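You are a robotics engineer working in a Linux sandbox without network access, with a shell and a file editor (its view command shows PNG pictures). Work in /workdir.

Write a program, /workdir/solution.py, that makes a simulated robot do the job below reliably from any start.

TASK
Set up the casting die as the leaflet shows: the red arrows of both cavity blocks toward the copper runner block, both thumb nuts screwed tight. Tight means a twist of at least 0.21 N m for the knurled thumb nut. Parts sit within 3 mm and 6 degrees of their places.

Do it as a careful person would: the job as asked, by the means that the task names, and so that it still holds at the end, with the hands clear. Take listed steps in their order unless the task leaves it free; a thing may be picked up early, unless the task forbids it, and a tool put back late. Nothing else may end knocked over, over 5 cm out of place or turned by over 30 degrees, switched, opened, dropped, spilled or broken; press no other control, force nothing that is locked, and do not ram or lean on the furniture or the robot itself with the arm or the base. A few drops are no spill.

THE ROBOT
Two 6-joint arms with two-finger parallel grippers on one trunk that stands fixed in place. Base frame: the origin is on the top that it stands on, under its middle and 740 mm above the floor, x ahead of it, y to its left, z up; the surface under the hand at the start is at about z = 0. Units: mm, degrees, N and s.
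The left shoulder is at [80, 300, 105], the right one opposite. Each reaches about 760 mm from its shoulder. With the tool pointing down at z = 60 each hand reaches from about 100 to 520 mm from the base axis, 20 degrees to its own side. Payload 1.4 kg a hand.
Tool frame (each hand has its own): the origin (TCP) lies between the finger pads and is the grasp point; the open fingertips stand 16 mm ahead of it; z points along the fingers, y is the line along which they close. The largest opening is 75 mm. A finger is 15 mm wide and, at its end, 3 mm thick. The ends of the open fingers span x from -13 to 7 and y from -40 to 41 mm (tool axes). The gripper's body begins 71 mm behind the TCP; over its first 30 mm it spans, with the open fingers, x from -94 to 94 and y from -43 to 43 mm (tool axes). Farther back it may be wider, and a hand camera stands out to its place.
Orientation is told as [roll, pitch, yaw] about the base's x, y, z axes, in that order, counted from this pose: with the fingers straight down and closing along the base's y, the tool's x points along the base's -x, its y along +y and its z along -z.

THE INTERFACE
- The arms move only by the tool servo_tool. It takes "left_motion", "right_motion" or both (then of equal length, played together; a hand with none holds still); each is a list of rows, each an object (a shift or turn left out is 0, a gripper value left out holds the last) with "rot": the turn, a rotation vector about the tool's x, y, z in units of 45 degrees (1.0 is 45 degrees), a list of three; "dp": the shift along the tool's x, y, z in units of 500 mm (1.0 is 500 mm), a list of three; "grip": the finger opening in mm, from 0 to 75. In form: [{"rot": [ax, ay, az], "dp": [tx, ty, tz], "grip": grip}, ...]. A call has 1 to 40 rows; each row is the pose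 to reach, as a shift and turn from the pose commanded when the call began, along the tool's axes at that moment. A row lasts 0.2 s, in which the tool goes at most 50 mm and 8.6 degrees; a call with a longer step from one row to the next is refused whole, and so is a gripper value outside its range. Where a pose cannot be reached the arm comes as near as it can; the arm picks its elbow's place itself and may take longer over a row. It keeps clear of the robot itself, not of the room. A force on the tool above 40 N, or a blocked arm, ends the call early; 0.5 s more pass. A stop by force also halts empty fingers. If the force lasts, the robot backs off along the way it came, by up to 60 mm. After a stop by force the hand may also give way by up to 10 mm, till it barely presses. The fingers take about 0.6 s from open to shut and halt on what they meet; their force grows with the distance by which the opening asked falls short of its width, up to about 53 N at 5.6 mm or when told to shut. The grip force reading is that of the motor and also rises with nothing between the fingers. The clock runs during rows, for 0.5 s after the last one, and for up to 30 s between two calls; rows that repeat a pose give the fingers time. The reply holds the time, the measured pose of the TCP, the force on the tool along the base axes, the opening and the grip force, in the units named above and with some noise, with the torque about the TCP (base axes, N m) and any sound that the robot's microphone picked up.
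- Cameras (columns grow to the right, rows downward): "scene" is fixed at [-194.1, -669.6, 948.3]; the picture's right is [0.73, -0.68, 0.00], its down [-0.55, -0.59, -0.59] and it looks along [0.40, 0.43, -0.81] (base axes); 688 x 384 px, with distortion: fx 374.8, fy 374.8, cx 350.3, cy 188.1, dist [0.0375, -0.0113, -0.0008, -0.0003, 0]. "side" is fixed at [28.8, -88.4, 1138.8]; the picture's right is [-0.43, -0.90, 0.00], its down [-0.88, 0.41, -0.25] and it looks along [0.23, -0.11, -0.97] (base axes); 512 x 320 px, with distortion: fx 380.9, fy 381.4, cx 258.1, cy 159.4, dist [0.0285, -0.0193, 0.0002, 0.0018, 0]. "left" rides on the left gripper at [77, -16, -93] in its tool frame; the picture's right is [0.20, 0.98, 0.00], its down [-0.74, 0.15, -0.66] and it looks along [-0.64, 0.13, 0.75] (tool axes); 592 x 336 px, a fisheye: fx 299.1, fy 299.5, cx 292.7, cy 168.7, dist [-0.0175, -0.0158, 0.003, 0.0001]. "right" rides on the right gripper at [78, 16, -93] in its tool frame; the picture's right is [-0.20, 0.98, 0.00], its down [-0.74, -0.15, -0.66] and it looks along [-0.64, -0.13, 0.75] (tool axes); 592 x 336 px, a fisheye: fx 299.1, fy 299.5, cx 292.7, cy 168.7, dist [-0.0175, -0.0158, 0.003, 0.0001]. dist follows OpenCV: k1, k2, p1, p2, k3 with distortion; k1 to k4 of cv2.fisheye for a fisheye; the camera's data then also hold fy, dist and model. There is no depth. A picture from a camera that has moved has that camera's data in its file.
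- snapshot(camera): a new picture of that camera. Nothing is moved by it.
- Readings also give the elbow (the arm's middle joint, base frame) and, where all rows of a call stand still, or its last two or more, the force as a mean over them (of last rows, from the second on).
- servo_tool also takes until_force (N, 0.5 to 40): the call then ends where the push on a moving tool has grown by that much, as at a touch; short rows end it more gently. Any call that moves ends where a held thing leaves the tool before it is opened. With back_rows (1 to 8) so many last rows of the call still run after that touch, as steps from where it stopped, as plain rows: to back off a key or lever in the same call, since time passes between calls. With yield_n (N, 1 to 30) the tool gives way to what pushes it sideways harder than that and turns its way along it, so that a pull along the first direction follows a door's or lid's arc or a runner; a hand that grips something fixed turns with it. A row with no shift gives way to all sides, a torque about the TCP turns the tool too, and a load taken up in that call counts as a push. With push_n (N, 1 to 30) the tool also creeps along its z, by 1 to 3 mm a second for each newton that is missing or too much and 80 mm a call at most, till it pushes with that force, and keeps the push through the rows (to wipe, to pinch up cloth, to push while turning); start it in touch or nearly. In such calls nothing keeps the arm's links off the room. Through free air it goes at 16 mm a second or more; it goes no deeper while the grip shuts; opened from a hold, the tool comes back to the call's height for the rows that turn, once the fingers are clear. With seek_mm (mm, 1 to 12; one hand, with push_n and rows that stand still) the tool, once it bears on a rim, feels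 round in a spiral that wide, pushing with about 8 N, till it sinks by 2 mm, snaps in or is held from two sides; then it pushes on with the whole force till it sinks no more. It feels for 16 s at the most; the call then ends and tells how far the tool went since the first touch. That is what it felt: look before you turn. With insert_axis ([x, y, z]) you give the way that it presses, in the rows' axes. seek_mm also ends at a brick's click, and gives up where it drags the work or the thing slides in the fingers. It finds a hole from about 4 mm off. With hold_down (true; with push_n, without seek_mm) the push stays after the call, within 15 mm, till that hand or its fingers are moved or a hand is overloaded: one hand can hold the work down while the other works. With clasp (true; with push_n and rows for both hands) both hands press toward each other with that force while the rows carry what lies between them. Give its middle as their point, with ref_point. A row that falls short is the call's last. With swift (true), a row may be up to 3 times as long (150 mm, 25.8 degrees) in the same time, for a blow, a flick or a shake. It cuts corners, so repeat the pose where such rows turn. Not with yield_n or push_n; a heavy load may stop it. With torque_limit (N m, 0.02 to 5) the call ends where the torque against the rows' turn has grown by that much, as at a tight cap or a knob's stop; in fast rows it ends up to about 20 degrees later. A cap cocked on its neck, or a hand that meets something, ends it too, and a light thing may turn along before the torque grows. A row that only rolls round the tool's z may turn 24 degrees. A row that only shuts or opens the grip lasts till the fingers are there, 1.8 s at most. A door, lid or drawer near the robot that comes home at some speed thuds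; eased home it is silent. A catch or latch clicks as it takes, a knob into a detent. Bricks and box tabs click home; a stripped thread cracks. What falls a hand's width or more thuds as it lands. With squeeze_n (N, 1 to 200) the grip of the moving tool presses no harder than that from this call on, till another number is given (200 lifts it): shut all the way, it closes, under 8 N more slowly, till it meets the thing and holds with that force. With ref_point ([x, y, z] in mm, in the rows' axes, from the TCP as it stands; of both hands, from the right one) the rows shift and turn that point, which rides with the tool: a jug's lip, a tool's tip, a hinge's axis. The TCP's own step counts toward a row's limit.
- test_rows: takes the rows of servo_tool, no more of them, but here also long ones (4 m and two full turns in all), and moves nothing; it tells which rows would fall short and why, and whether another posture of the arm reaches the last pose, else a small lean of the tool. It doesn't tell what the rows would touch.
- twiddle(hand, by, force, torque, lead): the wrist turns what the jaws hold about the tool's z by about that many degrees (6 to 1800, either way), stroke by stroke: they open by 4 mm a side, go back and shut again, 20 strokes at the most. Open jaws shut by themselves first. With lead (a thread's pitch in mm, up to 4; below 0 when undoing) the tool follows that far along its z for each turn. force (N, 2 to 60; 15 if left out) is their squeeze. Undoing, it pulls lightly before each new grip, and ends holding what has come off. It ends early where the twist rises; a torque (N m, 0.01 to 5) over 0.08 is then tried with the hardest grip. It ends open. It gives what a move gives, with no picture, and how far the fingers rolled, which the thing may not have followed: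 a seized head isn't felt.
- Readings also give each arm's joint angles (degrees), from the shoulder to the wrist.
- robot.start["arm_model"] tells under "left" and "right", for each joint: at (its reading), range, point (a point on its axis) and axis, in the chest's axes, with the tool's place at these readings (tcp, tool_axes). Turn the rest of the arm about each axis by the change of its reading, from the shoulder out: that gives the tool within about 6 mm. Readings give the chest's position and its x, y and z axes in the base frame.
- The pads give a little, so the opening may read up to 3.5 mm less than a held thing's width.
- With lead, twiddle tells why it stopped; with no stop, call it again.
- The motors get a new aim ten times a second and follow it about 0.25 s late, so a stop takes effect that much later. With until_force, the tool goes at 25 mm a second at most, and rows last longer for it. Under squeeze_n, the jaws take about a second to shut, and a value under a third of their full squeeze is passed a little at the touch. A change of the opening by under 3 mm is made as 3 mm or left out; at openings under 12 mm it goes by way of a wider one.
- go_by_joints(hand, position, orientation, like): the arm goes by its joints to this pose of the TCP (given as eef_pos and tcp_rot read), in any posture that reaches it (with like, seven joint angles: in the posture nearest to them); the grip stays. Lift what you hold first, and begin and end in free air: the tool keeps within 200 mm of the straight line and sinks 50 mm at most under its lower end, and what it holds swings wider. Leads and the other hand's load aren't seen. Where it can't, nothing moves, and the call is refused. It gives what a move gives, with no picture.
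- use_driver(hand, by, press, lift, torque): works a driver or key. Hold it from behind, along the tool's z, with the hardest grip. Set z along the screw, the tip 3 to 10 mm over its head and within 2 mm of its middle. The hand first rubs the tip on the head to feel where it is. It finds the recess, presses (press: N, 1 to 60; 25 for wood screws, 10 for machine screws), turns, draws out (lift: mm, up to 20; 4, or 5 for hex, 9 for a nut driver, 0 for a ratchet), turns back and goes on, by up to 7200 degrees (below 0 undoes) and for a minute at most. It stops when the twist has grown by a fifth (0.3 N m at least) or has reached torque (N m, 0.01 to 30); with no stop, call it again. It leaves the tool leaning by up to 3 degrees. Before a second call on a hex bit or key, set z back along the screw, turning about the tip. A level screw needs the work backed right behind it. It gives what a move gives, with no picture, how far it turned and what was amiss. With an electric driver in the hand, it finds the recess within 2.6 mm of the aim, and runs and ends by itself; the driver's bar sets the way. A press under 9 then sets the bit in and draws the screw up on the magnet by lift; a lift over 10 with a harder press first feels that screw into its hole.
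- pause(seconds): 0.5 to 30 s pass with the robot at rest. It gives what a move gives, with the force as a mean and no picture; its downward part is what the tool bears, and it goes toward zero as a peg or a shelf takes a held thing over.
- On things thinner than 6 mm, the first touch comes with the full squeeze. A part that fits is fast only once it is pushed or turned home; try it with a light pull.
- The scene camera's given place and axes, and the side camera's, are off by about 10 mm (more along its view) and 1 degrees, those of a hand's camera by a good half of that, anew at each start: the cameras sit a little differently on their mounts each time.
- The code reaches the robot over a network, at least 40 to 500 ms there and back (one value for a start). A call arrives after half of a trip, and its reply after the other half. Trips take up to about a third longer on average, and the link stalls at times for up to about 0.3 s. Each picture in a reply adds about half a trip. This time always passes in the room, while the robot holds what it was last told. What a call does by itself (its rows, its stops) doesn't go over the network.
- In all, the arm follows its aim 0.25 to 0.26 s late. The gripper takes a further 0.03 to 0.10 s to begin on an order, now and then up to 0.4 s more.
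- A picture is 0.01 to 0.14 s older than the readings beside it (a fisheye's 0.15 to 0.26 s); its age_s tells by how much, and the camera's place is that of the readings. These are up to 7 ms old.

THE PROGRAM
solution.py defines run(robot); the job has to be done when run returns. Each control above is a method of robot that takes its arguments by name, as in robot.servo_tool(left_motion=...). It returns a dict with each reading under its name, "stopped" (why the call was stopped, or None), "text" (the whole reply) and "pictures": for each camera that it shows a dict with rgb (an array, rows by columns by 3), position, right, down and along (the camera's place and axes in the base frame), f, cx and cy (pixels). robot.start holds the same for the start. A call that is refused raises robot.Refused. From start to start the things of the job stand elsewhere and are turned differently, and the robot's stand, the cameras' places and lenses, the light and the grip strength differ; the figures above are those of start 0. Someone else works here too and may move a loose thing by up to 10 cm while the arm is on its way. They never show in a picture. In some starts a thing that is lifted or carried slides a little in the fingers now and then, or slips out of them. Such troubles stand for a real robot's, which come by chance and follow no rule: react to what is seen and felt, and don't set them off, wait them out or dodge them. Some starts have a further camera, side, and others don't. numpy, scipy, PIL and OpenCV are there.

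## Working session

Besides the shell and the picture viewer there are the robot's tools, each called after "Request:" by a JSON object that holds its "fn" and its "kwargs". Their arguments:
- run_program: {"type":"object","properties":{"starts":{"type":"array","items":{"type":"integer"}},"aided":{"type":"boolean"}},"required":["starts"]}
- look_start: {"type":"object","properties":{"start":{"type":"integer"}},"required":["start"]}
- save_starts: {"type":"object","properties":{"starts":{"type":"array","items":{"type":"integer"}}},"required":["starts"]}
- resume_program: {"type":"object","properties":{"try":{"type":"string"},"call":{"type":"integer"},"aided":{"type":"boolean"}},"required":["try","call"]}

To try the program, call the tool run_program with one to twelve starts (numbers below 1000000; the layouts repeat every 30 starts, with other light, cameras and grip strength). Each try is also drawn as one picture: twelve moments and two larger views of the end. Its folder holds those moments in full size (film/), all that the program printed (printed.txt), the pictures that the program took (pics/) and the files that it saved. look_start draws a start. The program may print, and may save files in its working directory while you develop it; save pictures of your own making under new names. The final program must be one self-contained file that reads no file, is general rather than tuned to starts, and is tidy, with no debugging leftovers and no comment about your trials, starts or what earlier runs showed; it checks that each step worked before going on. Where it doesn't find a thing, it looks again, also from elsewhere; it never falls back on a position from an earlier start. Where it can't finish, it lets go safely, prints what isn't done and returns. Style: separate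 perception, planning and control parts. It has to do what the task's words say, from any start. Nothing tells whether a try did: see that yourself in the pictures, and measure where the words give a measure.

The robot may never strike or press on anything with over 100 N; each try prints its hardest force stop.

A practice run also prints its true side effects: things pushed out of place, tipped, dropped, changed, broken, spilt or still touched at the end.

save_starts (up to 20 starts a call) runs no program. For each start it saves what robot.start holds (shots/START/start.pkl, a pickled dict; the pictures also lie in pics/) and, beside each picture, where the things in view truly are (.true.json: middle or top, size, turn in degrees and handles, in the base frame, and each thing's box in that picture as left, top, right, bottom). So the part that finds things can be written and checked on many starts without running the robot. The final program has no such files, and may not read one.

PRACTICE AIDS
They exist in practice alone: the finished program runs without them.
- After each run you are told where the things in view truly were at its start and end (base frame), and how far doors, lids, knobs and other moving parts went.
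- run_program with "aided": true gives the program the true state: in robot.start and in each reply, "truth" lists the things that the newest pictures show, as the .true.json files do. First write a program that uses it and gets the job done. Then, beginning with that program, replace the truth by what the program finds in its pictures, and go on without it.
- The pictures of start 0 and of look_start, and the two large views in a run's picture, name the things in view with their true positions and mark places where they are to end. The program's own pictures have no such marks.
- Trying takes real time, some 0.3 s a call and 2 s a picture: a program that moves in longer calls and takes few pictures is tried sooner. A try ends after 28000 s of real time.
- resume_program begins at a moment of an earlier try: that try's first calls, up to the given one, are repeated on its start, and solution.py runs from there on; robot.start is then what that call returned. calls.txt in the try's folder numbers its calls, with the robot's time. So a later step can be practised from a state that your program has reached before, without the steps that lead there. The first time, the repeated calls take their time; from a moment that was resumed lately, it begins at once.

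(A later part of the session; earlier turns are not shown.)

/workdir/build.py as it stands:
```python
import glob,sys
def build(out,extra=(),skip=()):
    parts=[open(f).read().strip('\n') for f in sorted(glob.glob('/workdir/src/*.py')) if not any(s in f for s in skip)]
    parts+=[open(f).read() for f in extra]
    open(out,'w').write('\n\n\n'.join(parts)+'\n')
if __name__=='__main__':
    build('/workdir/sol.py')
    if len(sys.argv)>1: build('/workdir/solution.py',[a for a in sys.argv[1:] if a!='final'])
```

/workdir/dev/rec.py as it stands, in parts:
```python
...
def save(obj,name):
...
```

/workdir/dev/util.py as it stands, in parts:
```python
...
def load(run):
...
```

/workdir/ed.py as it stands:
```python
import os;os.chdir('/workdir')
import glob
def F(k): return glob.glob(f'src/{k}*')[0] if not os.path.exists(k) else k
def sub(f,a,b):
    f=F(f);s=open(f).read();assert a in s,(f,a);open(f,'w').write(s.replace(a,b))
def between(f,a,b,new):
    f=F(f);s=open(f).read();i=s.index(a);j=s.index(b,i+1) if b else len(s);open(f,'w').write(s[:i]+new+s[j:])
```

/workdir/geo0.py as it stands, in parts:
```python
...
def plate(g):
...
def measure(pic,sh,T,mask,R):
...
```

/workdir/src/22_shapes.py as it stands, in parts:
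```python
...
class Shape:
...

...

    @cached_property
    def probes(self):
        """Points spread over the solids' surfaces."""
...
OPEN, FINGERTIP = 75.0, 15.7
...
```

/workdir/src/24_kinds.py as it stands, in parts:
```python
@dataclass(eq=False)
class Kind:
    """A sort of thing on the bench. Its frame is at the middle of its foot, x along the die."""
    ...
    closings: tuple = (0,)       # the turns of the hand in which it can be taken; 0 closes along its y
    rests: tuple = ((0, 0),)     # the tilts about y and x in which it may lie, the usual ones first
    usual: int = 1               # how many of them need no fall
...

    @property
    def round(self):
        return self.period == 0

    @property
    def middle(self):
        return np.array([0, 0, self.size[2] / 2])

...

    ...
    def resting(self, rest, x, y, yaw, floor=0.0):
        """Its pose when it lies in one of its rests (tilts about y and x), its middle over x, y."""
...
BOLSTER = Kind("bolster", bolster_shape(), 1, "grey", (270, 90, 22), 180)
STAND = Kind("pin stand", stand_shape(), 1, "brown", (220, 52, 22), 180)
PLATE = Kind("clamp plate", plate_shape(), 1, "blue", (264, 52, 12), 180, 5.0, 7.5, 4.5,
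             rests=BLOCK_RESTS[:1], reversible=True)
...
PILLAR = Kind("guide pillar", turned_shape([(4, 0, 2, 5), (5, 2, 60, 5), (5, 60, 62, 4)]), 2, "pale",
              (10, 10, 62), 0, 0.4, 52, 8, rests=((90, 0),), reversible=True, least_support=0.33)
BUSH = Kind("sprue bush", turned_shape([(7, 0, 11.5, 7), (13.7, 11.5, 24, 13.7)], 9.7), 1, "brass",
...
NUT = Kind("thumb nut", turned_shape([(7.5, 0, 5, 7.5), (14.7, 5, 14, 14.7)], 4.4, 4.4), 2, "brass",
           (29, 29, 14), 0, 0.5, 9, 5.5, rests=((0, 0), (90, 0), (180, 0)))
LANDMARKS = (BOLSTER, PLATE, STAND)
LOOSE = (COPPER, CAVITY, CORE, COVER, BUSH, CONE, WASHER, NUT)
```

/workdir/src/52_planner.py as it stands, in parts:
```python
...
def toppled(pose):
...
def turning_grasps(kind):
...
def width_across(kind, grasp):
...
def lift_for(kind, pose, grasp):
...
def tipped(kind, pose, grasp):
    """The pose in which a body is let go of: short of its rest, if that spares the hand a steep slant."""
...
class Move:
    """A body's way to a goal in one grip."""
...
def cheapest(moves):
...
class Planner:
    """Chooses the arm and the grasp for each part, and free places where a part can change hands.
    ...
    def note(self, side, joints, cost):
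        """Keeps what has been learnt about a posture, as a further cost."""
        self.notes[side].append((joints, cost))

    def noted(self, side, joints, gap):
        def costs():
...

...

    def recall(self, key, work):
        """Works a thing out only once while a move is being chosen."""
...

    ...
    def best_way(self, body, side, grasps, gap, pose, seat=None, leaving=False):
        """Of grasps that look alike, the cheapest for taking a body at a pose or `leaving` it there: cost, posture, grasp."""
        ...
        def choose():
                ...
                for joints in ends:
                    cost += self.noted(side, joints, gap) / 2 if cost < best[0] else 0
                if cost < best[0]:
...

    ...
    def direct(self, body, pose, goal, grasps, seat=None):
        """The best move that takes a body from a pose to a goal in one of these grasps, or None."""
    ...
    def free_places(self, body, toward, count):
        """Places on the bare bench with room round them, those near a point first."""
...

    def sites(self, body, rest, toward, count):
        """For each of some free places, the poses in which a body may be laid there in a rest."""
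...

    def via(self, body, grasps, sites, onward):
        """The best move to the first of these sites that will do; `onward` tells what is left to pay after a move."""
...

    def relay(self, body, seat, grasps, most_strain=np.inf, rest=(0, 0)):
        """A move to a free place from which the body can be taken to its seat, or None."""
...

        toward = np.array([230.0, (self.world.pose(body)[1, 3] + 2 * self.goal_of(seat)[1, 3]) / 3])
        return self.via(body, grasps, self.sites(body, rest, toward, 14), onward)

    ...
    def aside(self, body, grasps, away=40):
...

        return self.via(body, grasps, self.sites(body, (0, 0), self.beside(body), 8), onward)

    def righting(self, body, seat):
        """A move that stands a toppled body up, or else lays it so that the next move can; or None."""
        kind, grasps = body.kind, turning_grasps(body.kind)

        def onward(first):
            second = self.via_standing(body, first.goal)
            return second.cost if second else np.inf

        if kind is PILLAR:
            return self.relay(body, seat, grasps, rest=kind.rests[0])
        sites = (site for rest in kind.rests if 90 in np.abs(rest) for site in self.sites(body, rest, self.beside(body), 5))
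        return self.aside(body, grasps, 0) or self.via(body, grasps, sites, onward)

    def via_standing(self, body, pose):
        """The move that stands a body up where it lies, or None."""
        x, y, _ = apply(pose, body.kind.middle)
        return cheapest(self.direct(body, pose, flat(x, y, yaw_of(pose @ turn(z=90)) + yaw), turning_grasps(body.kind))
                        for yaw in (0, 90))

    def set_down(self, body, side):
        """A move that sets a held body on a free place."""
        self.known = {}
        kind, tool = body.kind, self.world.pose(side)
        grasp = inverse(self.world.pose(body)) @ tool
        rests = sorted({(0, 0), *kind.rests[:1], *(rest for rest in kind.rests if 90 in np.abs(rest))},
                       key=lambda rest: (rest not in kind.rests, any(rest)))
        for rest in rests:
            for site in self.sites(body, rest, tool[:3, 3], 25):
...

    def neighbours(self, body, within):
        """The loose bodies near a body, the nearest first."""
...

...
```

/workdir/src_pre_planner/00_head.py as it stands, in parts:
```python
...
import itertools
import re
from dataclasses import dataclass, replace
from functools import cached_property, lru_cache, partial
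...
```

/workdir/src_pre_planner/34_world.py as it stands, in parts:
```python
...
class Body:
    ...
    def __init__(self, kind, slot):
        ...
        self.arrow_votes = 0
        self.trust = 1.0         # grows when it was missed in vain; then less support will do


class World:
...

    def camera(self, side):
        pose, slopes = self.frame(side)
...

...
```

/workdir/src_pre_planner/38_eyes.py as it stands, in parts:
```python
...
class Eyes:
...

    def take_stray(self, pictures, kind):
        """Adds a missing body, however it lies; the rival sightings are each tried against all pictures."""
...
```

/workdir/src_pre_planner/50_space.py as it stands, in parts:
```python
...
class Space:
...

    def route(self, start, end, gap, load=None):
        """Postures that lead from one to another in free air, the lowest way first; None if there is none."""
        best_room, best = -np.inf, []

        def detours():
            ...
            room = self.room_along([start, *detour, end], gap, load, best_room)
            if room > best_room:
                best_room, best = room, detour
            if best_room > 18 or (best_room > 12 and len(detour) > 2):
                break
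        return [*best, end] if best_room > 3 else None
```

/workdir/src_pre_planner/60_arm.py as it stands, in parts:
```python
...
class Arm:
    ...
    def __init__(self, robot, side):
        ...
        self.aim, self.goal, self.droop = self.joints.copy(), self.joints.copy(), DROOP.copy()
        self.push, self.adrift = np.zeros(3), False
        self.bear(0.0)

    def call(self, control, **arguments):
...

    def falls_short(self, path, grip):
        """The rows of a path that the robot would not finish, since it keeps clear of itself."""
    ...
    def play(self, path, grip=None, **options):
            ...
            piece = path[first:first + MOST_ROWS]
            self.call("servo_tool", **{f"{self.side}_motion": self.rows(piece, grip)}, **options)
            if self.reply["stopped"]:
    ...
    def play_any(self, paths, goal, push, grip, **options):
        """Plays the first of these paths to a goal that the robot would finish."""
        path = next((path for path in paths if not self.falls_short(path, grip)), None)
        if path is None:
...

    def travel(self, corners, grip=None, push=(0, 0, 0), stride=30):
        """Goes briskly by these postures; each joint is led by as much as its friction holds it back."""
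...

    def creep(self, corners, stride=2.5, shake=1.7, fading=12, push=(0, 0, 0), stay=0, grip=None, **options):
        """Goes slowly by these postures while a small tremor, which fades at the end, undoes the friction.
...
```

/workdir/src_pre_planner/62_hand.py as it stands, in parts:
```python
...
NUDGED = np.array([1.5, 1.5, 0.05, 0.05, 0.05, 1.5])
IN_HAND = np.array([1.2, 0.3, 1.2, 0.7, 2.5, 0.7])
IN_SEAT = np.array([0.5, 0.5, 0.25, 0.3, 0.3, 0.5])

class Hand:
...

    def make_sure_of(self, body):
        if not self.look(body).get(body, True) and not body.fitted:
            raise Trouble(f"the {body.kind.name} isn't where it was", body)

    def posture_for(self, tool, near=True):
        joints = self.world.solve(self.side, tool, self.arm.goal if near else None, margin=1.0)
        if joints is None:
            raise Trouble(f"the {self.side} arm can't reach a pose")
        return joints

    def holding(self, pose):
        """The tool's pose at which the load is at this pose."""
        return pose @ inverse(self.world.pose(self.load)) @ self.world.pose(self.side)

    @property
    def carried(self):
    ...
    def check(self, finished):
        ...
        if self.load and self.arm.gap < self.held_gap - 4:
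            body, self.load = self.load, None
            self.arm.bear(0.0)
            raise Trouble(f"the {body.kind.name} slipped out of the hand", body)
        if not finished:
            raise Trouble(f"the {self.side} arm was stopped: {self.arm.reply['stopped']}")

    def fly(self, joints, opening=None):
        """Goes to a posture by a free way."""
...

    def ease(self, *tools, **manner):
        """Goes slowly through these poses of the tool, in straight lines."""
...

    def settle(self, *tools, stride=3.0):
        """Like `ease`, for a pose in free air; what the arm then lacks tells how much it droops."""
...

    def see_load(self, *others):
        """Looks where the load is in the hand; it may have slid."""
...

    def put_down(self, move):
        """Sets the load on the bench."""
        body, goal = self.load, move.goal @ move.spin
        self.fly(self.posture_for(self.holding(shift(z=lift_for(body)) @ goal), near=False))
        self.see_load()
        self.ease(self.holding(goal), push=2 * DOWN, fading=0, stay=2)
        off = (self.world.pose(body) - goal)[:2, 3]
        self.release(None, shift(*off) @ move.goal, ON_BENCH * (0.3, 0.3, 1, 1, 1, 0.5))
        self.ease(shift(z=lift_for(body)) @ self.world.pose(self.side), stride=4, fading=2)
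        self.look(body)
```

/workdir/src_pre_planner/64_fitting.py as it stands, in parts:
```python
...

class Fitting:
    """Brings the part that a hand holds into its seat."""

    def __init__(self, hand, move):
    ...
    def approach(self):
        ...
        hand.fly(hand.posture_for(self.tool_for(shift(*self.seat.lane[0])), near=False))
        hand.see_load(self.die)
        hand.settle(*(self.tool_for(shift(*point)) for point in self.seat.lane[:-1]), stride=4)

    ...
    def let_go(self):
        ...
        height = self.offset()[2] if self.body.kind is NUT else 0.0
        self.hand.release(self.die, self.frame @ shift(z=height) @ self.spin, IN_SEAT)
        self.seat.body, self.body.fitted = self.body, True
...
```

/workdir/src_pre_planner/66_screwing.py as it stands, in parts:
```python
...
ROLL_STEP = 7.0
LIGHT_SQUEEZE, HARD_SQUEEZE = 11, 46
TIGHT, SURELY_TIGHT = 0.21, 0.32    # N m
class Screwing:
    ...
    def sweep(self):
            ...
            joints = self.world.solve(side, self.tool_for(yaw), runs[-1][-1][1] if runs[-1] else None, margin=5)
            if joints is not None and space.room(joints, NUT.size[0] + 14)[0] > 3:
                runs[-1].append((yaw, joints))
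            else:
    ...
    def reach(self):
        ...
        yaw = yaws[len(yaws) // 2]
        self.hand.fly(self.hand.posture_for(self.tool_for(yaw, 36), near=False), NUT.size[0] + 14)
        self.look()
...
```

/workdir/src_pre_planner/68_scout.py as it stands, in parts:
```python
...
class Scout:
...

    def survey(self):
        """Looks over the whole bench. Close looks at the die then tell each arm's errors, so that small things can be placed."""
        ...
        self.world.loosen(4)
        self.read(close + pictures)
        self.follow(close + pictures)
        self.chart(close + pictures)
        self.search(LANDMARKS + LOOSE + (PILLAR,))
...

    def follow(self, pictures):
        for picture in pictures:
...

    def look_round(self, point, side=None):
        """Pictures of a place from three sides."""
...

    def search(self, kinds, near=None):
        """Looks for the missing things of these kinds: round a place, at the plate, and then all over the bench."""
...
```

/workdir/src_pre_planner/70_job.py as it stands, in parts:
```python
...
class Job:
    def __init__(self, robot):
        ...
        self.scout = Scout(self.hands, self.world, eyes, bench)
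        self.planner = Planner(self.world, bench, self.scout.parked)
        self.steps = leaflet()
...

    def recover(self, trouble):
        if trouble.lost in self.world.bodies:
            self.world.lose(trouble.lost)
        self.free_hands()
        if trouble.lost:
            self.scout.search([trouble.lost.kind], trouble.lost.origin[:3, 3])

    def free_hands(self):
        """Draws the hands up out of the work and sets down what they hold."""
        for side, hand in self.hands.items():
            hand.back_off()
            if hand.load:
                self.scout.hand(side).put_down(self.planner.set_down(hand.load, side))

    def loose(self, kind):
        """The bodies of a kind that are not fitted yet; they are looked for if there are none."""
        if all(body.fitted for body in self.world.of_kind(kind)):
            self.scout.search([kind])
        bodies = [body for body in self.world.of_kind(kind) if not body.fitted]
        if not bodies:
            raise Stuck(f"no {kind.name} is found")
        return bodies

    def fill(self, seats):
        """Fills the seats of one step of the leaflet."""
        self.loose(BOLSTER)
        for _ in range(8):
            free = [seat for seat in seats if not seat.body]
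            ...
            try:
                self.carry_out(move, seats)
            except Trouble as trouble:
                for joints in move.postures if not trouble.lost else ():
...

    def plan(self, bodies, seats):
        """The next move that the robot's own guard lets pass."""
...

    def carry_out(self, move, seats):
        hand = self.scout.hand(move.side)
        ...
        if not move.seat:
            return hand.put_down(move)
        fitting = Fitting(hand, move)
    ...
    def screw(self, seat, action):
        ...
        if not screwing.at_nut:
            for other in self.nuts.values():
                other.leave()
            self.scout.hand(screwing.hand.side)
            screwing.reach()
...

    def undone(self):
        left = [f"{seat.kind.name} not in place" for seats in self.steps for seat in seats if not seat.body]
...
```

```bash
cd /workdir && cat > /tmp/e2.py <<'EOF'
from ed import *
between('52','    def sites(self, body, rest, toward, count):','    def via(self','''    def poses_at(self, kind, rest, place):
        """The poses in which a body may be laid on a place in one of its rests."""
        ahead = self.world.chains["left" if place[1] > 0 else "right"].bearing(place)
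        yaws = np.arange(0, 360, 90) if any(rest) else [0] if kind.round else np.arange(0, kind.period, 45)
        return [kind.resting(rest, *place[:2], ahead + yaw) for yaw in yaws]

    def sites(self, body, rests, toward, count):
        return (self.poses_at(body.kind, rest, place) for rest in rests for place in self.free_places(body, toward, count))

''')
sub('52','self.sites(body, rest, toward, 14)','self.sites(body, [rest], toward, 14)')
sub('52','self.sites(body, (0, 0), self.beside(body), 8)','self.sites(body, [STANDING], self.beside(body), 8)')
sub('52','most_strain=np.inf, rest=(0, 0))','most_strain=np.inf, rest=STANDING)')
between('52','    def righting(self, body, seat):','    def neighbours(','''    def righting(self, body, seat):
        """A move that stands a toppled body up, or else lays it so that the next move can; or None."""
        kind, grasps = body.kind, turning_grasps(body.kind)

        def onward(first):
            goals = self.poses_at(kind, STANDING, apply(first.goal, kind.middle))
            second = cheapest(self.direct(body, first.goal, goal, grasps) for goal in goals)
            return second.cost if second else np.inf

        if kind is PILLAR:
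            return self.relay(body, seat, grasps, rest=kind.rests[0])
        return self.aside(body, grasps, 0) or self.via(body, grasps, self.sites(body, kind.sides, self.beside(body), 5), onward)

    def set_down(self, body, side):
        """A move that sets a held body on a free place."""
        self.known = {}
        kind, tool = body.kind, self.world.pose(side)
        grasp = inverse(self.world.pose(body)) @ tool
        gap = width_across(kind, grasp) + 10
        for site in self.sites(body, [STANDING, *kind.sides], tool[:3, 3], 25):
            ways = [(*self.best_way(body, side, kind.spins @ grasp, gap, goal, leaving=True), goal) for goal in site]
            cost, _, leave, goal = min(ways, key=lambda way: way[0])
            if cost < 14:
                return Move(body, side, grasp, goal, leave @ inverse(grasp), OPEN, None)
        raise Trouble(f"there is no place to set the {kind.name} down")

''')
sub('24','''    @cached_property
    def spins(self):''','''    @property
    def sides(self):
        """The rests in which it lies on a side."""
        return [rest for rest in self.rests if 90 in np.abs(rest)]

    @cached_property
    def spins(self):''')
sub('24','@dataclass(eq=False)\nclass Kind:','STANDING = (0, 0)\n\n\n@dataclass(eq=False)\nclass Kind:')
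sub('24','rests: tuple = ((0, 0),)     #','rests: tuple = (STANDING,)   #')
sub('24','rests=((90, 0),), reversible=True,','rests=((90, 0),), tipping=0, reversible=True,')

# space: vetted routes
sub('50','''    def route(self, start, end, gap, load=None):
        """Postures that lead from one to another in free air, the lowest way first; None if there is none."""
        best_room, best = -np.inf, []
''','''    def route(self, start, end, gap, load=None, passes=None):
        """Postures that lead from one to another in free air, the lowest way first; None if there is none.

        `passes` tells whether the robot would go by such postures.
        """
        best_room, best, refusals = -np.inf, [], 0
''')
sub('50','''            if room > best_room:
                best_room, best = room, detour
            if best_room > 18 or (best_room > 12 and len(detour) > 2):
''','''            if room > max(best_room, 3) and passes and not passes([*detour, end]):
                refusals += 1
            elif room > best_room:
                best_room, best = room, detour
            if best_room > 18 or (best_room > 12 and len(detour) > 2) or refusals > 30:
''')

# arm
between('60','    def falls_short(self, path, grip):','            self.call("servo_tool"','''    def near_itself(self, joints):
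        """Whether the robot's guard against meeting itself may be in the way at a posture."""
        return joints[2] > 112 or length(self.chain.pose(joints)[:2, 3]) < 190

    def test(self, path, grip):
        return self.robot.test_rows(**{f"{self.side}_motion": self.rows(path, grip)})["text"]

    def passes(self, path, grip):
        """Whether the robot would finish a path."""
        picked = np.unique(np.linspace(0, len(path) - 1, MOST_ROWS).round().astype(int))
        return not any(map(self.near_itself, path)) or "short: row" not in self.test(np.array(path)[picked], grip)

    def hampering(self, joints, gap):
        """What the guard costs at a posture: nothing, some if the tremor has to be cut there, or inf."""
        def barred(*sizes):
            texts = (self.test([joints + size * DITHER], gap) for size in sizes)
            return any("no clear" in text or ("short" in text and "another posture" not in text) for text in texts)

        if not self.near_itself(joints):
            return 0.0
        return np.inf if barred(0) else 0.0 if not barred(2.5, -2.5) else np.inf if barred(0.9, -0.9) else 4.0

    def play(self, path, grip=None, **options):
        """Commands these postures, one a row unless that is too far; returns whether all of them were played."""
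        path = [joints for start, end in zip([self.aim, *path], path) for joints in self.chain.steps(start, end, 49)]
        for first in range(0, len(path), MOST_ROWS):
            piece = path[first:first + MOST_ROWS]
''')
sub('60','if not self.falls_short(path, grip)), None)','if self.passes(path, grip)), None)')
between('60','    def travel(self','    def creep(self','''    def path_by(self, corners, push=(0, 0, 0), stride=30):
        """The commands for going briskly by these postures; each joint is led by as much as its friction holds it back."""
        path = []
        for start, end in zip([self.goal, *corners], corners):
            lead = np.clip((end - start) / 0.5, -1, 1) * FRICTION_LAG * 0.9
            path += [self.command_for(joints, np.array(push)) + lead for joints in self.chain.steps(start, end, stride)]
        return path + path[-1:] * 4

    def travel(self, corners, grip=None, push=(0, 0, 0), stride=30):
        return self.play_any([self.path_by(corners, push, stride)], corners[-1], push, grip)

''')
sub('00','import re\n','')

# hand
between('62','    def make_sure_of(self, body):','    def holding(self','''    def make_sure_of(self, body):
        if not self.look(body).get(body, True) and not body.fitted:
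            self.world.shake(body, MISPLACED)
            if not self.eyes.follow(self.last, [body]).get(body):
                raise Trouble(f"the {body.kind.name} isn't where it was", body)

    def posture_for(self, tool, near=True):
        """The posture for a pose of the tool; at a joint's limit the tool leans a little."""
        for lean, angle in [(0, 0), *itertools.product((2, 4, 7), range(0, 360, 45))]:
            joints = self.world.solve(self.side, tool @ turn(*lean * heading(angle)), self.arm.goal if near else None, margin=1.0)
            if joints is not None:
                return joints
        raise Trouble(f"the {self.side} arm can't reach a pose")

''')
sub('62','IN_HAND = ','MISPLACED = np.array([8, 8, 0, 0, 0, 8])\nIN_HAND = ')
between('62','    def fly(self','    def ease(self','''    def way_to(self, joints, opening=None):
        """The corners of a free way to a posture, or None."""
        arm = self.arm
        arm.realign()
        return Space(self.world, self.bench, self.side).route(
            arm.goal, joints, max(arm.gap, opening or 0), self.carried, lambda corners: arm.passes(arm.path_by(corners), opening))

    def fly(self, joints, opening=None, corners=None):
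        corners = corners or self.way_to(joints, opening)
        if corners is None:
            raise Trouble(f"there is no free way for the {self.side} arm")
        self.check(self.arm.travel(corners, opening))
        self.arm.realign()

''')
between('62','    def settle(self','    def see_load(','''    def settle(self, *tools, stride=3.0, shake=1.9):
        """Like `ease`, for a pose in free air; what the arm then lacks tells how much it droops."""
        self.ease(*tools, stride=stride, shake=shake, fading=18)
        self.arm.learn()

    def take(self, move):
        """Grips the move's body and lifts it."""
        world, body, kind = self.world, move.body, move.body.kind
        depth, lift = (measure(kind, world.pose(body), move.grasp) for measure in (depth_of, lift_for))

        def above(height):
            return shift(z=height) @ world.pose(body) @ move.grasp

        self.fly(self.posture_for(above(lift), near=False), move.opening)
        world.shake(body, IN_SEAT if body.fitted else NUDGED)
        self.make_sure_of(body)
        self.settle(above(depth + 9), stride=4)
        self.make_sure_of(body)
        for tries, shake in enumerate((1.9, 1.9, 2.2, 2.6, 2.6)):
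            self.settle(above(0), shake=shake)
            self.look(body)
            miss = to_twist(inverse(above(0)) @ world.pose(self.side))
            if np.all(np.abs(miss[:3]) < np.array([1.2, 2.0, 1.5]) * (1 + 0.5 * (tries > 1))):
                break
        if np.any(np.abs(miss[:3]) > (3.5, 4.5, 3.5)):
            raise Trouble(f"the {self.side} hand doesn't get to the {kind.name}")
        self.check(self.arm.grip(0))
        if not -4.5 - 5 * move.askew < self.arm.gap - move.width < 2 + 2 * move.askew:
            raise Trouble(f"the fingers closed to {self.arm.gap} mm on the {kind.name}")
        lifted, tool = above(lift), world.pose(self.side)
        world.put(body, tool @ from_twist(-miss * (1, 0, 1, 0, 1, 0)) @ inverse(move.grasp), self.side,
                  HELD_ASKEW if move.askew else IN_HAND, tool)
        self.load, self.held_gap = body, self.arm.gap
        self.arm.bear(kind.weight, inverse(move.spin @ move.grasp)[:3, 3])
        self.ease(lifted, stride=3, fading=2)

''')
sub('62','IN_SEAT = ','HELD_ASKEW = np.array([2.5, 1.0, 2.0, 5, 5, 6])\nIN_SEAT = ')
between('62','    def put_down(self',None,'''    def put_down(self, move):
        """Sets the load on the bench; returns whether it has surely come to rest as planned."""
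        body, goal = self.load, move.goal @ move.spin
        aim = tipped(body.kind, goal, move.grasp)
        lift = shift(z=lift_for(body.kind, goal, move.grasp))
        self.fly(self.posture_for(self.holding(lift @ aim), near=False))
        seen = self.look(body).get(body, True)
        self.ease(self.holding(aim), push=2 * DOWN, fading=0, stay=2)
        off = (self.world.pose(body) - aim)[:2, 3]
        self.release(None, shift(*off) @ move.goal, ON_BENCH * (0.3, 0.3, 1, 1, 1, 0.5))
        self.ease(lift @ self.world.pose(self.side), stride=4, fading=2)
        return self.look(body).get(body, True) and seen and aim is goal and not move.askew and not toppled(move.goal)
''')

# fitting
sub('64','''        hand.see_load(self.die)
        hand.settle(*(self''','''        self.world.shake(self.die, JOSTLED)
        hand.see_load(self.die)
        hand.settle(*(self''')
sub('64','\n\nclass Fitting:','\nJOSTLED = np.array([0.3, 0.3, 0, 0, 0, 0.15])\n\n\nclass Fitting:')
sub('64','self.frame @ shift(z=height) @ self.spin, IN_SEAT)','self.frame @ shift(z=height), IN_SEAT)')
EOF
python3 /tmp/e2.py; cat dev/x10.py dev/x8.py dev/noscrew.py; cat t62.py
```

```text
import pickle
def run(robot):
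    job=Job(robot);job.scout.survey();save(job,'s');W=job.world;rng=np.random.default_rng(int(abs(W.bodies[0].origin[1,3])*100));notes=[]
    order=[b for k in (NUT,WASHER,CORE,BUSH,CONE,PILLAR,COPPER,CAVITY,COVER) for b in W.of_kind(k)[:1 if k in (CAVITY,COVER) else 2]]
    for b in order:
        try:
            pose=W.pose(b)
            if tilt_of(pose)>20 or pose[0,3]<120: continue
            m=job.planner.direct(b,pose,pose)
            if not m or m.cost>11 or job.scout.hand(m.side).arm.hampering(m.postures[0],m.opening): continue
            h=job.scout.hand(m.side);h.take(m)
            for _ in range(40):
                tool=shift(*rng.normal(0,12,2),rng.uniform(25,75))@W.pose(m.side)@turn(rng.uniform(-30,30),rng.uniform(-45,45));q=W.solve(m.side,tool,h.arm.goal)
                if q is not None and q[2]<115 and min(Space(W,job.planner.bench,m.side).room(q,OPEN,h.carried))>10: break
            else: q=h.arm.goal
            h.fly(q);h.load=None;h.arm.bear(0.);h.arm.grip(OPEN);h.sync();W.lose(b);robot.pause(seconds=1.5)
            pics=job.scout.look_round(b.origin[:3,3]);n=len(robot.log)
            save((job,b,[(p.side,p.posture,p.gap) for p in pics]),f'd{n}')
            W.bodies.append(b);W.put(b,pose)
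        except Trouble as t:
            print(b.kind.name,t)
            for h in job.hands.values(): h.back_off()
import time
def run(robot):
    job=Job(robot);job.scout.survey();save(job,'s');W=job.world
    print('survey calls',len(robot.log),'missing',[k.name for k in W.missing(LANDMARKS+LOOSE+(PILLAR,))]);out=[]
    for seats in job.steps:
        for i in range(7):
            free=[x for x in seats if not x.body];bodies=[b for b in W.of_kind(seats[0].kind) if not b.fitted]
            if not free or not bodies: break
            t1=time.process_time()
            try: m=job.plan(bodies,free)
            except Trouble: out.append('FAIL '+seats[0].kind.name+str([W.pose(b)[:2,3].round() for b in bodies]));break
            t1=time.process_time()-t1
            sp=Space(W,job.planner.bench,m.side,m.body,job.scout.parked);pose=W.pose(m.body)
            q0=W.solve(m.side,shift(z=lift_for(m.body))@pose@m.grasp)
            q1=W.solve(m.side,(m.goal@shift(*m.seat.lane[0]) if m.seat else shift(z=lift_for(m.body))@m.goal)@m.spin@m.grasp)
            r=sp.route(q0,q1,m.width,(m.body.kind.shape,inverse(m.grasp))) if q0 is not None and q1 is not None else None
            r0=Space(W,job.planner.bench,m.side,None,job.scout.parked).route(job.scout.parked[m.side],q0,m.opening) if q0 is not None else None
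            pitch=180-tilt_of(m.grasp)
            if r is None or r0 is None or not m.seat or pitch>25 or m.cost>13 or m.body.fitted: out.append(f"{m.body.kind.name.split()[-1][:3] if 'block' not in m.body.kind.name else m.body.kind.name[:3]}:{m.side[0]}p{pitch:.0f}c{m.cost:.0f}s{m.strain:.0f}"+('' if m.seat else 'R')+('T' if m.body.fitted else '')+('NOROUTE' if r is None else '')+('NOGO' if r0 is None else '')+(f'({t1:.0f}s)' if t1>6 else ''))
            W.put(m.body,m.goal)
            for x in seats:
                if x.body is m.body: x.body=None
            if m.seat: m.seat.body=m.body;m.body.fitted=True
        else: out.append('LOOP')
    print(' '.join(out))
Screwing.run_down=Screwing.snug=Screwing.tighten=lambda s:None
def _screw(s,seat,action):
    if action is Screwing.run_down and s.nuts[seat].at_nut: L('  sweep',len(s.nuts[seat].sweep()[0]));s.nuts[seat].leave()
Job.screw=_screw
from t39 import *
import time
def cases(run):
    for n in sorted(int(f.split('ck_d')[1][:-4]) for f in glob.glob(f'runs/{run}/ck_d*.pkl')):
        r,(job,b,meta)=at(run,f'd{n}');snaps=[o for nm,k,o in r.log[:n] if nm=='snapshot'][-len(meta):] if meta else []
        pics=[Picture({**o['pictures'][s],'rgb':cv2.imdecode(o['pictures'][s]['rgb'],1)},s,po,g) for o,(s,po,g) in zip(snaps,meta)]
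        yield n,job,b,pics,[t for o in snaps for t in o.get('truth',[]) if NAME.get(t['name']) is b.kind]
if __name__=='__main__':
  ims=[]
  for run in sys.argv[1:]:
    done={}
    for n,job,b,pics,T in cases(run):
        W=job.world;E=job.scout.eyes;t0=time.process_time()
        for o in list(W.bodies):
            if o.slot.start in done:
                if done[o.slot.start] is None: W.bodies.remove(o)
                else: W.put(o,done[o.slot.start],None,ON_BENCH*.2)
        job.scout.follow(pics);V=[];tr=Eyes.trial
        def trial(s,x,p): v=tr(s,x,p);V.append((round(v[0]),round(v[1],2),x.rest));return v
        Eyes.trial=trial;f=E.take_stray(pics,b.kind);Eyes.trial=tr
        if f: job.scout.follow(pics)
        done[b.slot.start]=f and W.pose(f);m=apply(W.pose(f),f.kind.middle) if f else b.origin[:3,3]
        t=min(T,key=lambda t:length(t['centre']-m),default=None)
        if t and n==0: print(t)
        print(len(ims),run[-2:],n,b.kind.name[-9:],t and (int(t['centre'][2]),t.get('tilt',0)),'->',f and ((m-t['centre']).round() if t else '?',round(tilt_of(W.pose(f)))),*[f'{a}/{c}{r}'.replace(' ','') for a,c,r in sorted(V,reverse=True)[:4]],f'{time.process_time()-t0:.0f}s',flush=True)
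        best=None
        for p in pics:
            E.enter(p);c=apply(inverse(W.camera(p.side)[0]),m if f or not t else t['centre']);u=p.project(c)
            if c[2]>0 and p.shows(u) and (best is None or length(u-p.centre)<best[0]): best=(length(u-p.centre),p,u,W.view(p.side,f)[0] if f else None)
        im=np.zeros((130,260,3),np.uint8)
        if best:
            _,p,u,v=best;h=int(np.clip(length(b.kind.size)*.75,26,60));x,y=u.astype(int)+60
            for k,items in enumerate(([],[(b.kind.shape,v,(0,255,0))] if f else [])):
                a=np.pad(show(p,items,3,False),((180,180),(180,180),(0,0)));im[:,k*130:k*130+130]=cv2.resize(a[(y-h)*3:(y+h)*3,(x-h)*3:(x+h)*3],(130,130),interpolation=cv2.INTER_AREA)
        cv2.putText(im,str(len(ims)),(2,12),0,.45,(255,255,255));ims.append(im)
  montage(ims,'v/g.png',6,1)
```

```bash
cd /workdir && cat > /tmp/e3.py <<'EOF'
from ed import *
# guard cache in the arm
sub('60','''        self.push, self.adrift = np.zeros(3), False
''','''        self.push, self.adrift = np.zeros(3), False
        self.tested = []
''')
sub('60','''        return np.inf if barred(0) else 0.0 if not barred(2.5, -2.5) else np.inf if barred(0.9, -0.9) else 4.0
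''','''        for other, other_gap, cost in self.tested:
            if np.abs(other - joints).max() < 1.5 and abs(other_gap - gap) < 12:
                return cost
        cost = np.inf if barred(0) else 0.0 if not barred(2.5, -2.5) else np.inf if barred(0.9, -0.9) else 2.0
        self.tested.append((joints, gap, cost))
        return cost
''')
between('52','    def noted(self','    def recall(','''    def toll(self, side, joints, gap):
        """What the guard and earlier troubles add to a posture's cost."""
        noted = sum(cost for other, cost in self.notes[side] if np.abs(other - joints).max() < 3.5)
        return noted + self.hampering(side, joints, gap)

''')
sub('52','self.noted(side, joints, gap) / 2 if','self.toll(side, joints, gap) if')
sub('52','"""Keeps what has been learnt about a posture, as a further cost."""','"""Keeps in mind that there was a trouble at a posture."""')

# eyes
between('38','    def take_stray(self','    def trial(','''    def take_stray(self, pictures, kind, near=None):
        """Adds a missing body, however it lies; the rival sightings are each tried against all pictures."""
        verdicts = []
        for manner, credit in (({}, 1.0), ({"widest": 60}, 1.0), ({"deviation": ASLANT}, 0.8)):
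            rivals = []
            for sighting, _ in self.sight_all(pictures, [kind], fallen=True, **manner):
                if (len(rivals) < 12 and sighting.score > 0.12 and not any(map(sighting.resembles, rivals))
                        and (near is None or length((sighting.middle - near)[:2]) < 150)):
                    rivals.append(sighting)
            for rival in rivals:
                evidence, support = self.trial(rival, pictures)
                if evidence > 12 and support > kind.least_support + 0.08:
                    verdicts.append((evidence * credit, rival))
        return self.adopt(max(verdicts, key=lambda verdict: verdict[0])[1]) if verdicts else None

''')
sub('34','''        self.trust = 1.0 ''','''        self.fallen = False      # whether it may lie in any way, once it is lost
        self.trust = 1.0 ''')
sub('62','''            body, self.load = self.load, None
            self.arm.bear(0.0)
            raise Trouble(f"the {body.kind.name} slipped''','''            body, self.load, self.load.fallen = self.load, None, True
            self.arm.bear(0.0)
            raise Trouble(f"the {body.kind.name} slipped''')
sub('62','''            body, self.load, self.load.fallen = self.load, None, True
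            self.arm.bear(0.0)
''','''            body, self.load = self.load, None
            body.fallen = True
            self.arm.bear(0.0)
''')
sub('62','''            raise Trouble(f"the fingers closed to {self.arm.gap} mm on the {kind.name}")''','''            body.fallen = True
            raise Trouble(f"the fingers closed to {self.arm.gap} mm on the {kind.name}", None if body.fitted else body)''')

# screwing
sub('66','''            if joints is not None and space.room(joints, NUT.size[0] + 14)[0] > 3:
''','''            if joints is not None and space.room(joints, ROUND_NUT)[0] > 3 and self.arm.hampering(joints, ROUND_NUT) < np.inf:
''')
sub('66','near=False), NUT.size[0] + 14)','near=False), ROUND_NUT)')
sub('66','LIGHT_SQUEEZE, HARD','ROUND_NUT = NUT.size[0] + 14        # the opening in which the fingers come and go\nLIGHT_SQUEEZE, HARD')

# scout
sub('68','''    def survey(self):''','''    def hampering(self, side, joints, gap):
        """What the robot's guard costs at a posture, with the other arm parked."""
        return self.hand(side).arm.hampering(joints, gap) if self.hands[side].arm.near_itself(joints) else 0.0

    def survey(self):''')
sub('68','''        self.read(close + pictures)
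        self.follow(close + pictures)
''','''        self.read(close + pictures)
        self.follow(close + pictures)
''')
between('68','    def follow(self, pictures):','    def look_round(','''    def follow(self, pictures, bodies=None):
        for picture in pictures:
            self.eyes.enter(picture)
            picture.shown = self.eyes.follow(picture, self.world.bodies if bodies is None else bodies)
        self.sync()

    def read(self, pictures, strays=(), near=None, fallen=False):
        """Finds in these pictures what is missing, and returns it. The kinds `strays` may lie in any way."""
        world, eyes = self.world, self.eyes
        self.follow(pictures)
        known = list(world.bodies)
        eyes.take_landmarks(pictures, world.missing(LANDMARKS))
        eyes.take_pillars(pictures)
        for kind in world.missing(strays) if fallen else []:
            eyes.take_stray(pictures, kind, near)
        eyes.take_loose(pictures, world.missing(LOOSE))
        for kind in world.missing(strays) if not fallen else []:
            eyes.take_stray(pictures, kind, near)
        found = [body for body in world.bodies if body not in known]
        self.follow(pictures, found)
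        return found

    def visit(self, side, postures):
        """The pictures from those of these postures that can be reached."""
        pictures, hand = [], self.hand(side)
        for joints in postures:
            if joints is not None and min(Space(self.world, self.bench, side).room(joints, OPEN)) > 15:
                corners = not hand.arm.hampering(joints, OPEN) and hand.way_to(joints, OPEN)
                if corners:
                    hand.fly(joints, OPEN, corners)
                    pictures.append(hand.picture())
        return pictures

''')
between('68','    def search(self, kinds',None,'''    def search(self, kinds, near=None, fallen=False):
        """Looks for the missing things of these kinds: round a place, at the plate, and then all over the bench."""
        world = self.world
        places = [] if near is None else [near]
        places += [world.middle(plate) for plate in world.of_kind(PLATE) if not plate.fitted]
        for place in places:
            if world.missing(kinds):
                self.read(self.look_round(place), kinds, place, fallen)
        sides = sorted(SIDES, key=lambda side: world.chains[side].radius(places[0]) if places else 0)
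        for views, side in itertools.product((MORE_VIEWS, VIEWS), sides):
            if world.missing(kinds):
                for body in self.read(self.visit(side, [self.posture(side, view) for view in views]), kinds, None, fallen):
                    self.look_closer(body, fallen)

    def look_closer(self, body, fallen):
        """Finds a loose body afresh from near by, where it shows better how it lies."""
        place = self.world.middle(body)
        pictures = self.look_round(place) if body.kind in LOOSE or toppled(self.world.pose(body)) else []
        if len(pictures) > 1:
            self.world.lose(body)
            self.read(pictures, [body.kind], place, fallen)

    def refind(self, body):
        """Looks for a body that is no longer followed. If it turns up just where it was, it is hard to see."""
        place, known = apply(body.origin, body.kind.middle), list(self.world.bodies)
        self.search([body.kind], place, body.fallen)
        for found in self.world.of_kind(body.kind):
            if found not in known:
                unmoved = length(self.world.middle(found) - place) < 6
                found.fallen, found.trust = body.fallen or unmoved, min(body.trust * 1.25, 1.6) if unmoved else 1.0
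''')
sub('34','''    def camera(self, side):''','''    def middle(self, body):
        return apply(self.pose(body), body.kind.middle)

    def camera(self, side):''')
sub('68','''        self.read(close + pictures)
        self.follow(close + pictures)
''','''        self.read(close + pictures)
        self.follow(close + pictures, self.world.of_kind(BOLSTER) + self.world.of_kind(STAND) + self.world.of_kind(PLATE))
''')

# job
sub('70','Planner(self.world, bench, self.scout.parked)','Planner(self.world, bench, self.scout.parked, self.scout.hampering)')
between('70','    def recover(self','    def loose(','''    def recover(self, trouble):
        if trouble.lost in self.world.bodies:
            self.world.lose(trouble.lost)
        for die in self.world.of_kind(BOLSTER):
            self.world.shake(die, 5 * JOSTLED)
        self.free_hands()
        if trouble.lost:
            self.scout.refind(trouble.lost)

    def free_hands(self):
        """Draws the hands up out of the work and sets down what they hold."""
        for hand in self.hands.values():
            hand.back_off()
        for side, hand in self.hands.items():
            if hand.load:
                self.put_down(self.planner.set_down(hand.load, side))

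    def put_down(self, move):
        if not self.scout.hand(move.side).put_down(move):
            move.body.fallen = True
            self.world.lose(move.body)
            self.scout.refind(move.body)

''')
between('70','        for _ in range(8):','            try:\n                self.carry_out','''        for _ in range(12):
            free = [seat for seat in seats if not seat.body]
            if not free:
                return
            self.leave_nuts()
            move = self.planner.next_move(self.loose(free[0].kind), free)
''')
between('70','    def plan(self','    def carry_out(','')
sub('70','return hand.put_down(move)','return self.put_down(move)')
sub('70','''            for other in self.nuts.values():
                other.leave()
''','''            self.leave_nuts()
''')
sub('70','''    def undone(self):''','''    def leave_nuts(self):
        for screwing in self.nuts.values():
            screwing.leave()

    def undone(self):''')
EOF
python3 /tmp/e3.py && python3 build.py && sed -n '/def survey/,/def sweep/p' src/68_scout.py; cat t15.py | head -30; cat t61.py | head -40
```

```text
    def survey(self):
        """Looks over the whole bench. Close looks at the die then tell each arm's errors, so that small things can be placed."""
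        pictures = self.sweep()
        self.eyes.take_landmarks(pictures, LANDMARKS)
        self.chart(pictures)
        places = [self.world.pose(body)[:3, 3] for kind in LANDMARKS for body in self.world.of_kind(kind)]
        close = [picture for side in SIDES for place in places[:1] for picture in self.look_round(place, side)]
        self.eyes.take_landmarks(close, LANDMARKS)
        for side in SIDES:
            self.eyes.calibrate(side, close + pictures)
        self.world.loosen(4)
        self.read(close + pictures)
        self.follow(close + pictures, self.world.of_kind(BOLSTER) + self.world.of_kind(STAND) + self.world.of_kind(PLATE))
        self.chart(close + pictures)
        self.search(LANDMARKS + LOOSE + (PILLAR,))

    def sweep(self):
from t14 import *
NAME={'copper runner block':COPPER,'cavity block':CAVITY,'slot core':CORE,'cover block':COVER,'thick washer':WASHER,'guide pillar':PILLAR,'clamp plate':PLATE,'sprue bush':BUSH,'pouring cone':CONE,'knurled thumb nut':NUT,'die bolster':BOLSTER,'wooden pin stand':STAND}
def compare(W,start):
    T=[(NAME[t['name']],np.array(t['centre']),t) for t in truth(start)]
    pairs=[]
    for k,c,t in T:
        bs=W.of_kind(k)
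        if not bs: print('MISSING',k.name);continue
        b=min(bs,key=lambda b:length(apply(W.pose(b),k.middle)-c));pairs.append((b,c,t))
    A=np.array([apply(W.pose(b),b.kind.middle) for b,c,t in pairs]);B=np.array([c for b,c,t in pairs])
    from scipy.optimize import least_squares
    f=lambda x:(apply(flat(*x),A)-B)
    x=least_squares(lambda x:f(x)[:,:2].ravel(),np.zeros(3),loss='cauchy').x
    print('gauge',x,'rms',np.sqrt((f(x)**2).mean(0)),len(W.bodies))
    for (b,c,t),e in zip(pairs,f(x)):
        dy=wrap(yaw_of(W.pose(b))+x[2]-t['yaw'],b.kind.period) if b.kind.period else 0
        if length(e)>3 or abs(dy)>2.5 or abs(tilt_of(W.pose(b))-t['tilt'])>4: print('  OFF',b.kind.name,e,round(dy,1),round(tilt_of(W.pose(b))),t['tilt'])
if __name__=='__main__':
  ims=[]
  for run in sys.argv[1:]:
    W,E,P=pictures(run);print(run);t=time.time()
    E.take_landmarks(P)
    t1=time.time();E.take_loose(P,LOOSE);t2=time.time();E.take_pillars(P)
    B=Bench();votes={}
    for p in P:
        E.enter(p)
        for b in E.follow(p,W.bodies):
            if b.kind is CAVITY: votes.setdefault(b,[]).append(int(E.arrows_ahead(p,b)))
        B.take(p,W)
    for b,v in votes.items():
from t52 import *
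import time
from multiprocessing import Pool
def chi(W,s):
    e=W.errors[s];return round(sum(((W.mean[e[n]]-ARM_ERRORS[n][0])**2/np.square(ARM_ERRORS[n][1])).sum() for n in ('offset','base','mount')))
def f(run):
    t=time.process_time();s=int(run.split('start')[1]);job,pics=survey_pics(run);W=job.world
    return f"{run} {len(pics)} {gauge(W,s)[1].round(1)} chi {chi(W,'left')} {chi(W,'right')} {[k.name for k in W.missing(LANDMARKS+LOOSE+(PILLAR,))]} {time.process_time()-t:.0f}s"
if __name__=='__main__':
    runs=sys.argv[1:] or [d.split('/')[1] for d in sorted(glob.glob('runs/03[456]_start*')+glob.glob('runs/042_*'))]
    for o in Pool(2).imap(f,runs): print(o,flush=True)
```

```bash
cd /workdir && cat > /tmp/e4.py <<'EOF'
from ed import *
sub('68','''        self.follow(close + pictures, self.world.of_kind(BOLSTER) + self.world.of_kind(STAND) + self.world.of_kind(PLATE))
''','')
EOF
python3 /tmp/e4.py && python3 build.py && cat > dev/virt.py <<'EOF'
import time
def _short(k): return k.name.split()[-1][:3] if 'block' not in k.name else k.name[:3]
def virtual(W,B,parked,P,steps,hands=None,verbose=False):
    out=[]
    for seats in steps:
        for i in range(9):
            free=[x for x in seats if not x.body];bodies=[b for b in W.of_kind(seats[0].kind) if not b.fitted]
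            if not free or not bodies: break
            t1=time.process_time()
            try: m=P.next_move(bodies,free)
            except Trouble: out.append('FAIL '+seats[0].kind.name+str([W.pose(b)[:2,3].round() for b in bodies])+f'({time.process_time()-t1:.0f}s)');break
            t1=time.process_time()-t1;k=m.body.kind
            sp=Space(W,B,m.side,m.body,parked);pose=W.pose(m.body);g=m.goal@m.spin
            q0=W.solve(m.side,shift(z=lift_for(k,pose,m.grasp))@pose@m.grasp)
            q1=W.solve(m.side,(m.goal@shift(*m.seat.lane[0])@m.spin if m.seat else shift(z=lift_for(k,g,m.grasp))@tipped(k,g,m.grasp))@m.grasp)
            r=sp.route(q0,q1,m.width,(k.shape,inverse(m.grasp))) if q0 is not None and q1 is not None else None
            r0=Space(W,B,m.side,None,parked).route(parked[m.side],q0,m.opening) if q0 is not None else None
            pitch=180-tilt_of(pose@m.grasp)
            if verbose or r is None or r0 is None or not m.seat or pitch>25 or m.cost>13 or m.body.fitted:
                out.append(f"{_short(k)}:{m.side[0]}p{pitch:.0f}c{m.cost:.0f}s{m.strain:.0f}"+('' if m.seat else f'R{tilt_of(m.goal):.0f}')+('T' if m.body.fitted else '')+('A' if m.askew else '')+('NOROUTE' if r is None else '')+('NOGO' if r0 is None else '')+(f'({t1:.0f}s)' if t1>6 else ''))
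            W.put(m.body,m.goal)
            for x in seats:
                if x.body is m.body: x.body=None
            if m.seat: m.seat.body=m.body;m.body.fitted=True
        else: out.append('LOOP')
    return ' '.join(out)
EOF
cat > dev/x8.py <<'EOF'
def run(robot):
    job=Job(robot);job.scout.survey();save(job,'s');W=job.world
    print('survey calls',len(robot.log),'missing',[k.name for k in W.missing(LANDMARKS+LOOSE+(PILLAR,))])
    print(virtual(W,job.planner.bench,job.scout.parked,job.planner,job.steps),len(robot.log))
EOF
python3 - <<'EOF'
s=open('/workdir/t20.py').read()
s=s[:s.index("if __name__")]+'''exec(open('dev/virt.py').read())
def one(s):
    arms,W,B,parked=fake(s);P=Planner(W,B,parked,lambda *a:0.);t=time.process_time()
    o=virtual(W,B,parked,P,leaflet())
    return f"{s} {time.process_time()-t:.0f}s {o}"
if __name__=='__main__':
    from multiprocessing import Pool
    for o in Pool(2).imap(one,map(int,sys.argv[1:])): print(o,flush=True)
'''
open('/workdir/t20.py','w').write(s)
EOF
export OMP_NUM_THREADS=1 OPENBLAS_NUM_THREADS=1; timeout 570 python3 t20.py $(seq 0 29)
```

```text
0 31s cop:lp10c10s3R0
1 34s 
2 39s cop:lp10c11s3R0 cav:lp0c12s2R0 nut:lp0c12s3R0
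3 36s cor:rp10c13s10 cor:lp20c18s3R0 bus:rp8c21s3R90 bus:rp38c10s5R0
4 32s con:rp0c5s2R0
5 36s cop:lp0c10s2R0 bus:rp37c13s6 was:rp30c9s6
6 38s cor:lp37c22s6R0 pil:rp37c10s6 con:rp0c5s2R0
7 41s cop:lp30c13s4R0 cov:rp0c13s3R0 bus:lp37c13s8 was:lp37c13s6
8 48s cav:lp30c9s6 cav:rp0c14s3R0 bus:lp5c7s4R0 was:rp30c12s8 nut:rp0c12s3R0
9 50s cor:rp20c13s9 cov:rp30c11s6 pil:lp42c11s5 bus:rp10c13s2R0(9s) con:lp30c8s4 was:lp30c10s6
10 47s cor:lp30c15s8 cov:rp30c10s5 nut:rp37c14s4R0
11 40s pil:rp30c10s6
12 45s cav:lp30c14s3R0 cor:rp20c17s3R0 cor:rp30c18s4R0 pil:rp30c10s7 was:lp37c9s6(11s)
13 43s pil:lp42c12s5 bus:rp30c11s8 con:rp30c9s5
14 35s cov:rp37c22s5R0 nut:rp0c6s3R0 bus:rp38c12s4R0
15 30s cor:lp30c12s9 nut:lp0c13s3R0
16 34s cor:rp10c14s10 cor:rp20c22s6R0 cor:rp30c12s7 was:lp30c13s8
17 35s cor:lp0c15s3R0
18 37s cor:lp0c14s3R0 cov:rp30c24s6R0 bus:rp0c8s5R0 was:rp37c13s7
19 38s pil:rp30c9s6
20 42s cov:lp30c11s5 pil:lp37c10s5 nut:lp30c14s3R0
21 36s pil:rp30c10s6
22 43s cor:rp20c17s3R0 pil:lp42c12s5 bus:rp30c11s8 con:rp30c9s5 nut:lp20c15s3R0
23 47s cor:lp30c21s4R0 was:rp42c23s6R0(8s)
24 36s 
25 36s pil:rp37c10s6 con:lp0c5s2R0
26 24s cav:rp0c16s5 cor:lp0c13s8 FAIL thick washer[array([ 380., -520.])](4s)
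27 38s cav:rp0c14s3R0 pil:rp37c10s6
```

```bash
cd /workdir && python3 build.py && export OMP_NUM_THREADS=1 OPENBLAS_NUM_THREADS=1 && cat > t63.py <<'EOF'
from t20 import *
arms,W,B,parked=fake(26)
for b in W.bodies: print(b.kind.name,W.middle(b).round(),round(yaw_of(W.pose(b))))
print(B.ahead,B.left,B.right)
EOF
python3 t63.py; timeout 300 python3 t20.py 28 29; ls runs | grep -E "start(26|56|86)$"
```

```text
copper runner block [406. 249.  19.] 58
cavity block [ 46. 126.  10.] -143
slot core [512. 320.  10.] 121
cover block [258. 159.   6.] 117
thick washer [260. 319.   6.] -3
cavity block [ 238. -244.   10.] 15
slot core [ 342. -314.   10.] -176
cover block [116. -47.   6.] 146
thick washer [ 380. -520.    6.] 45
guide pillar [ 271. -458.   35.] -90
guide pillar [ 321. -457.   35.] -90
clamp plate [411. -90.   6.] 78
pouring cone [ 323. -378.   18.] -38
thumb nut [145.  92.   7.] -55
thumb nut [ 160. -141.    7.] 67
pin stand [ 356. -457.   11.] -90
bolster [285. -70.  11.] -90
720.0 630.0 -770.0
28 43s cor:rp0c16s3R0 cov:lp30c11s5 pil:lp30c10s5 was:lp30c10s6 nut:rp0c12s3R0
29 49s pil:lp0c5s2T con:lp0c4s2R0 bus:rp0c12s2R0(7s) nut:rp0c13s3R0
030_start56
036_start56
042_start86
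```

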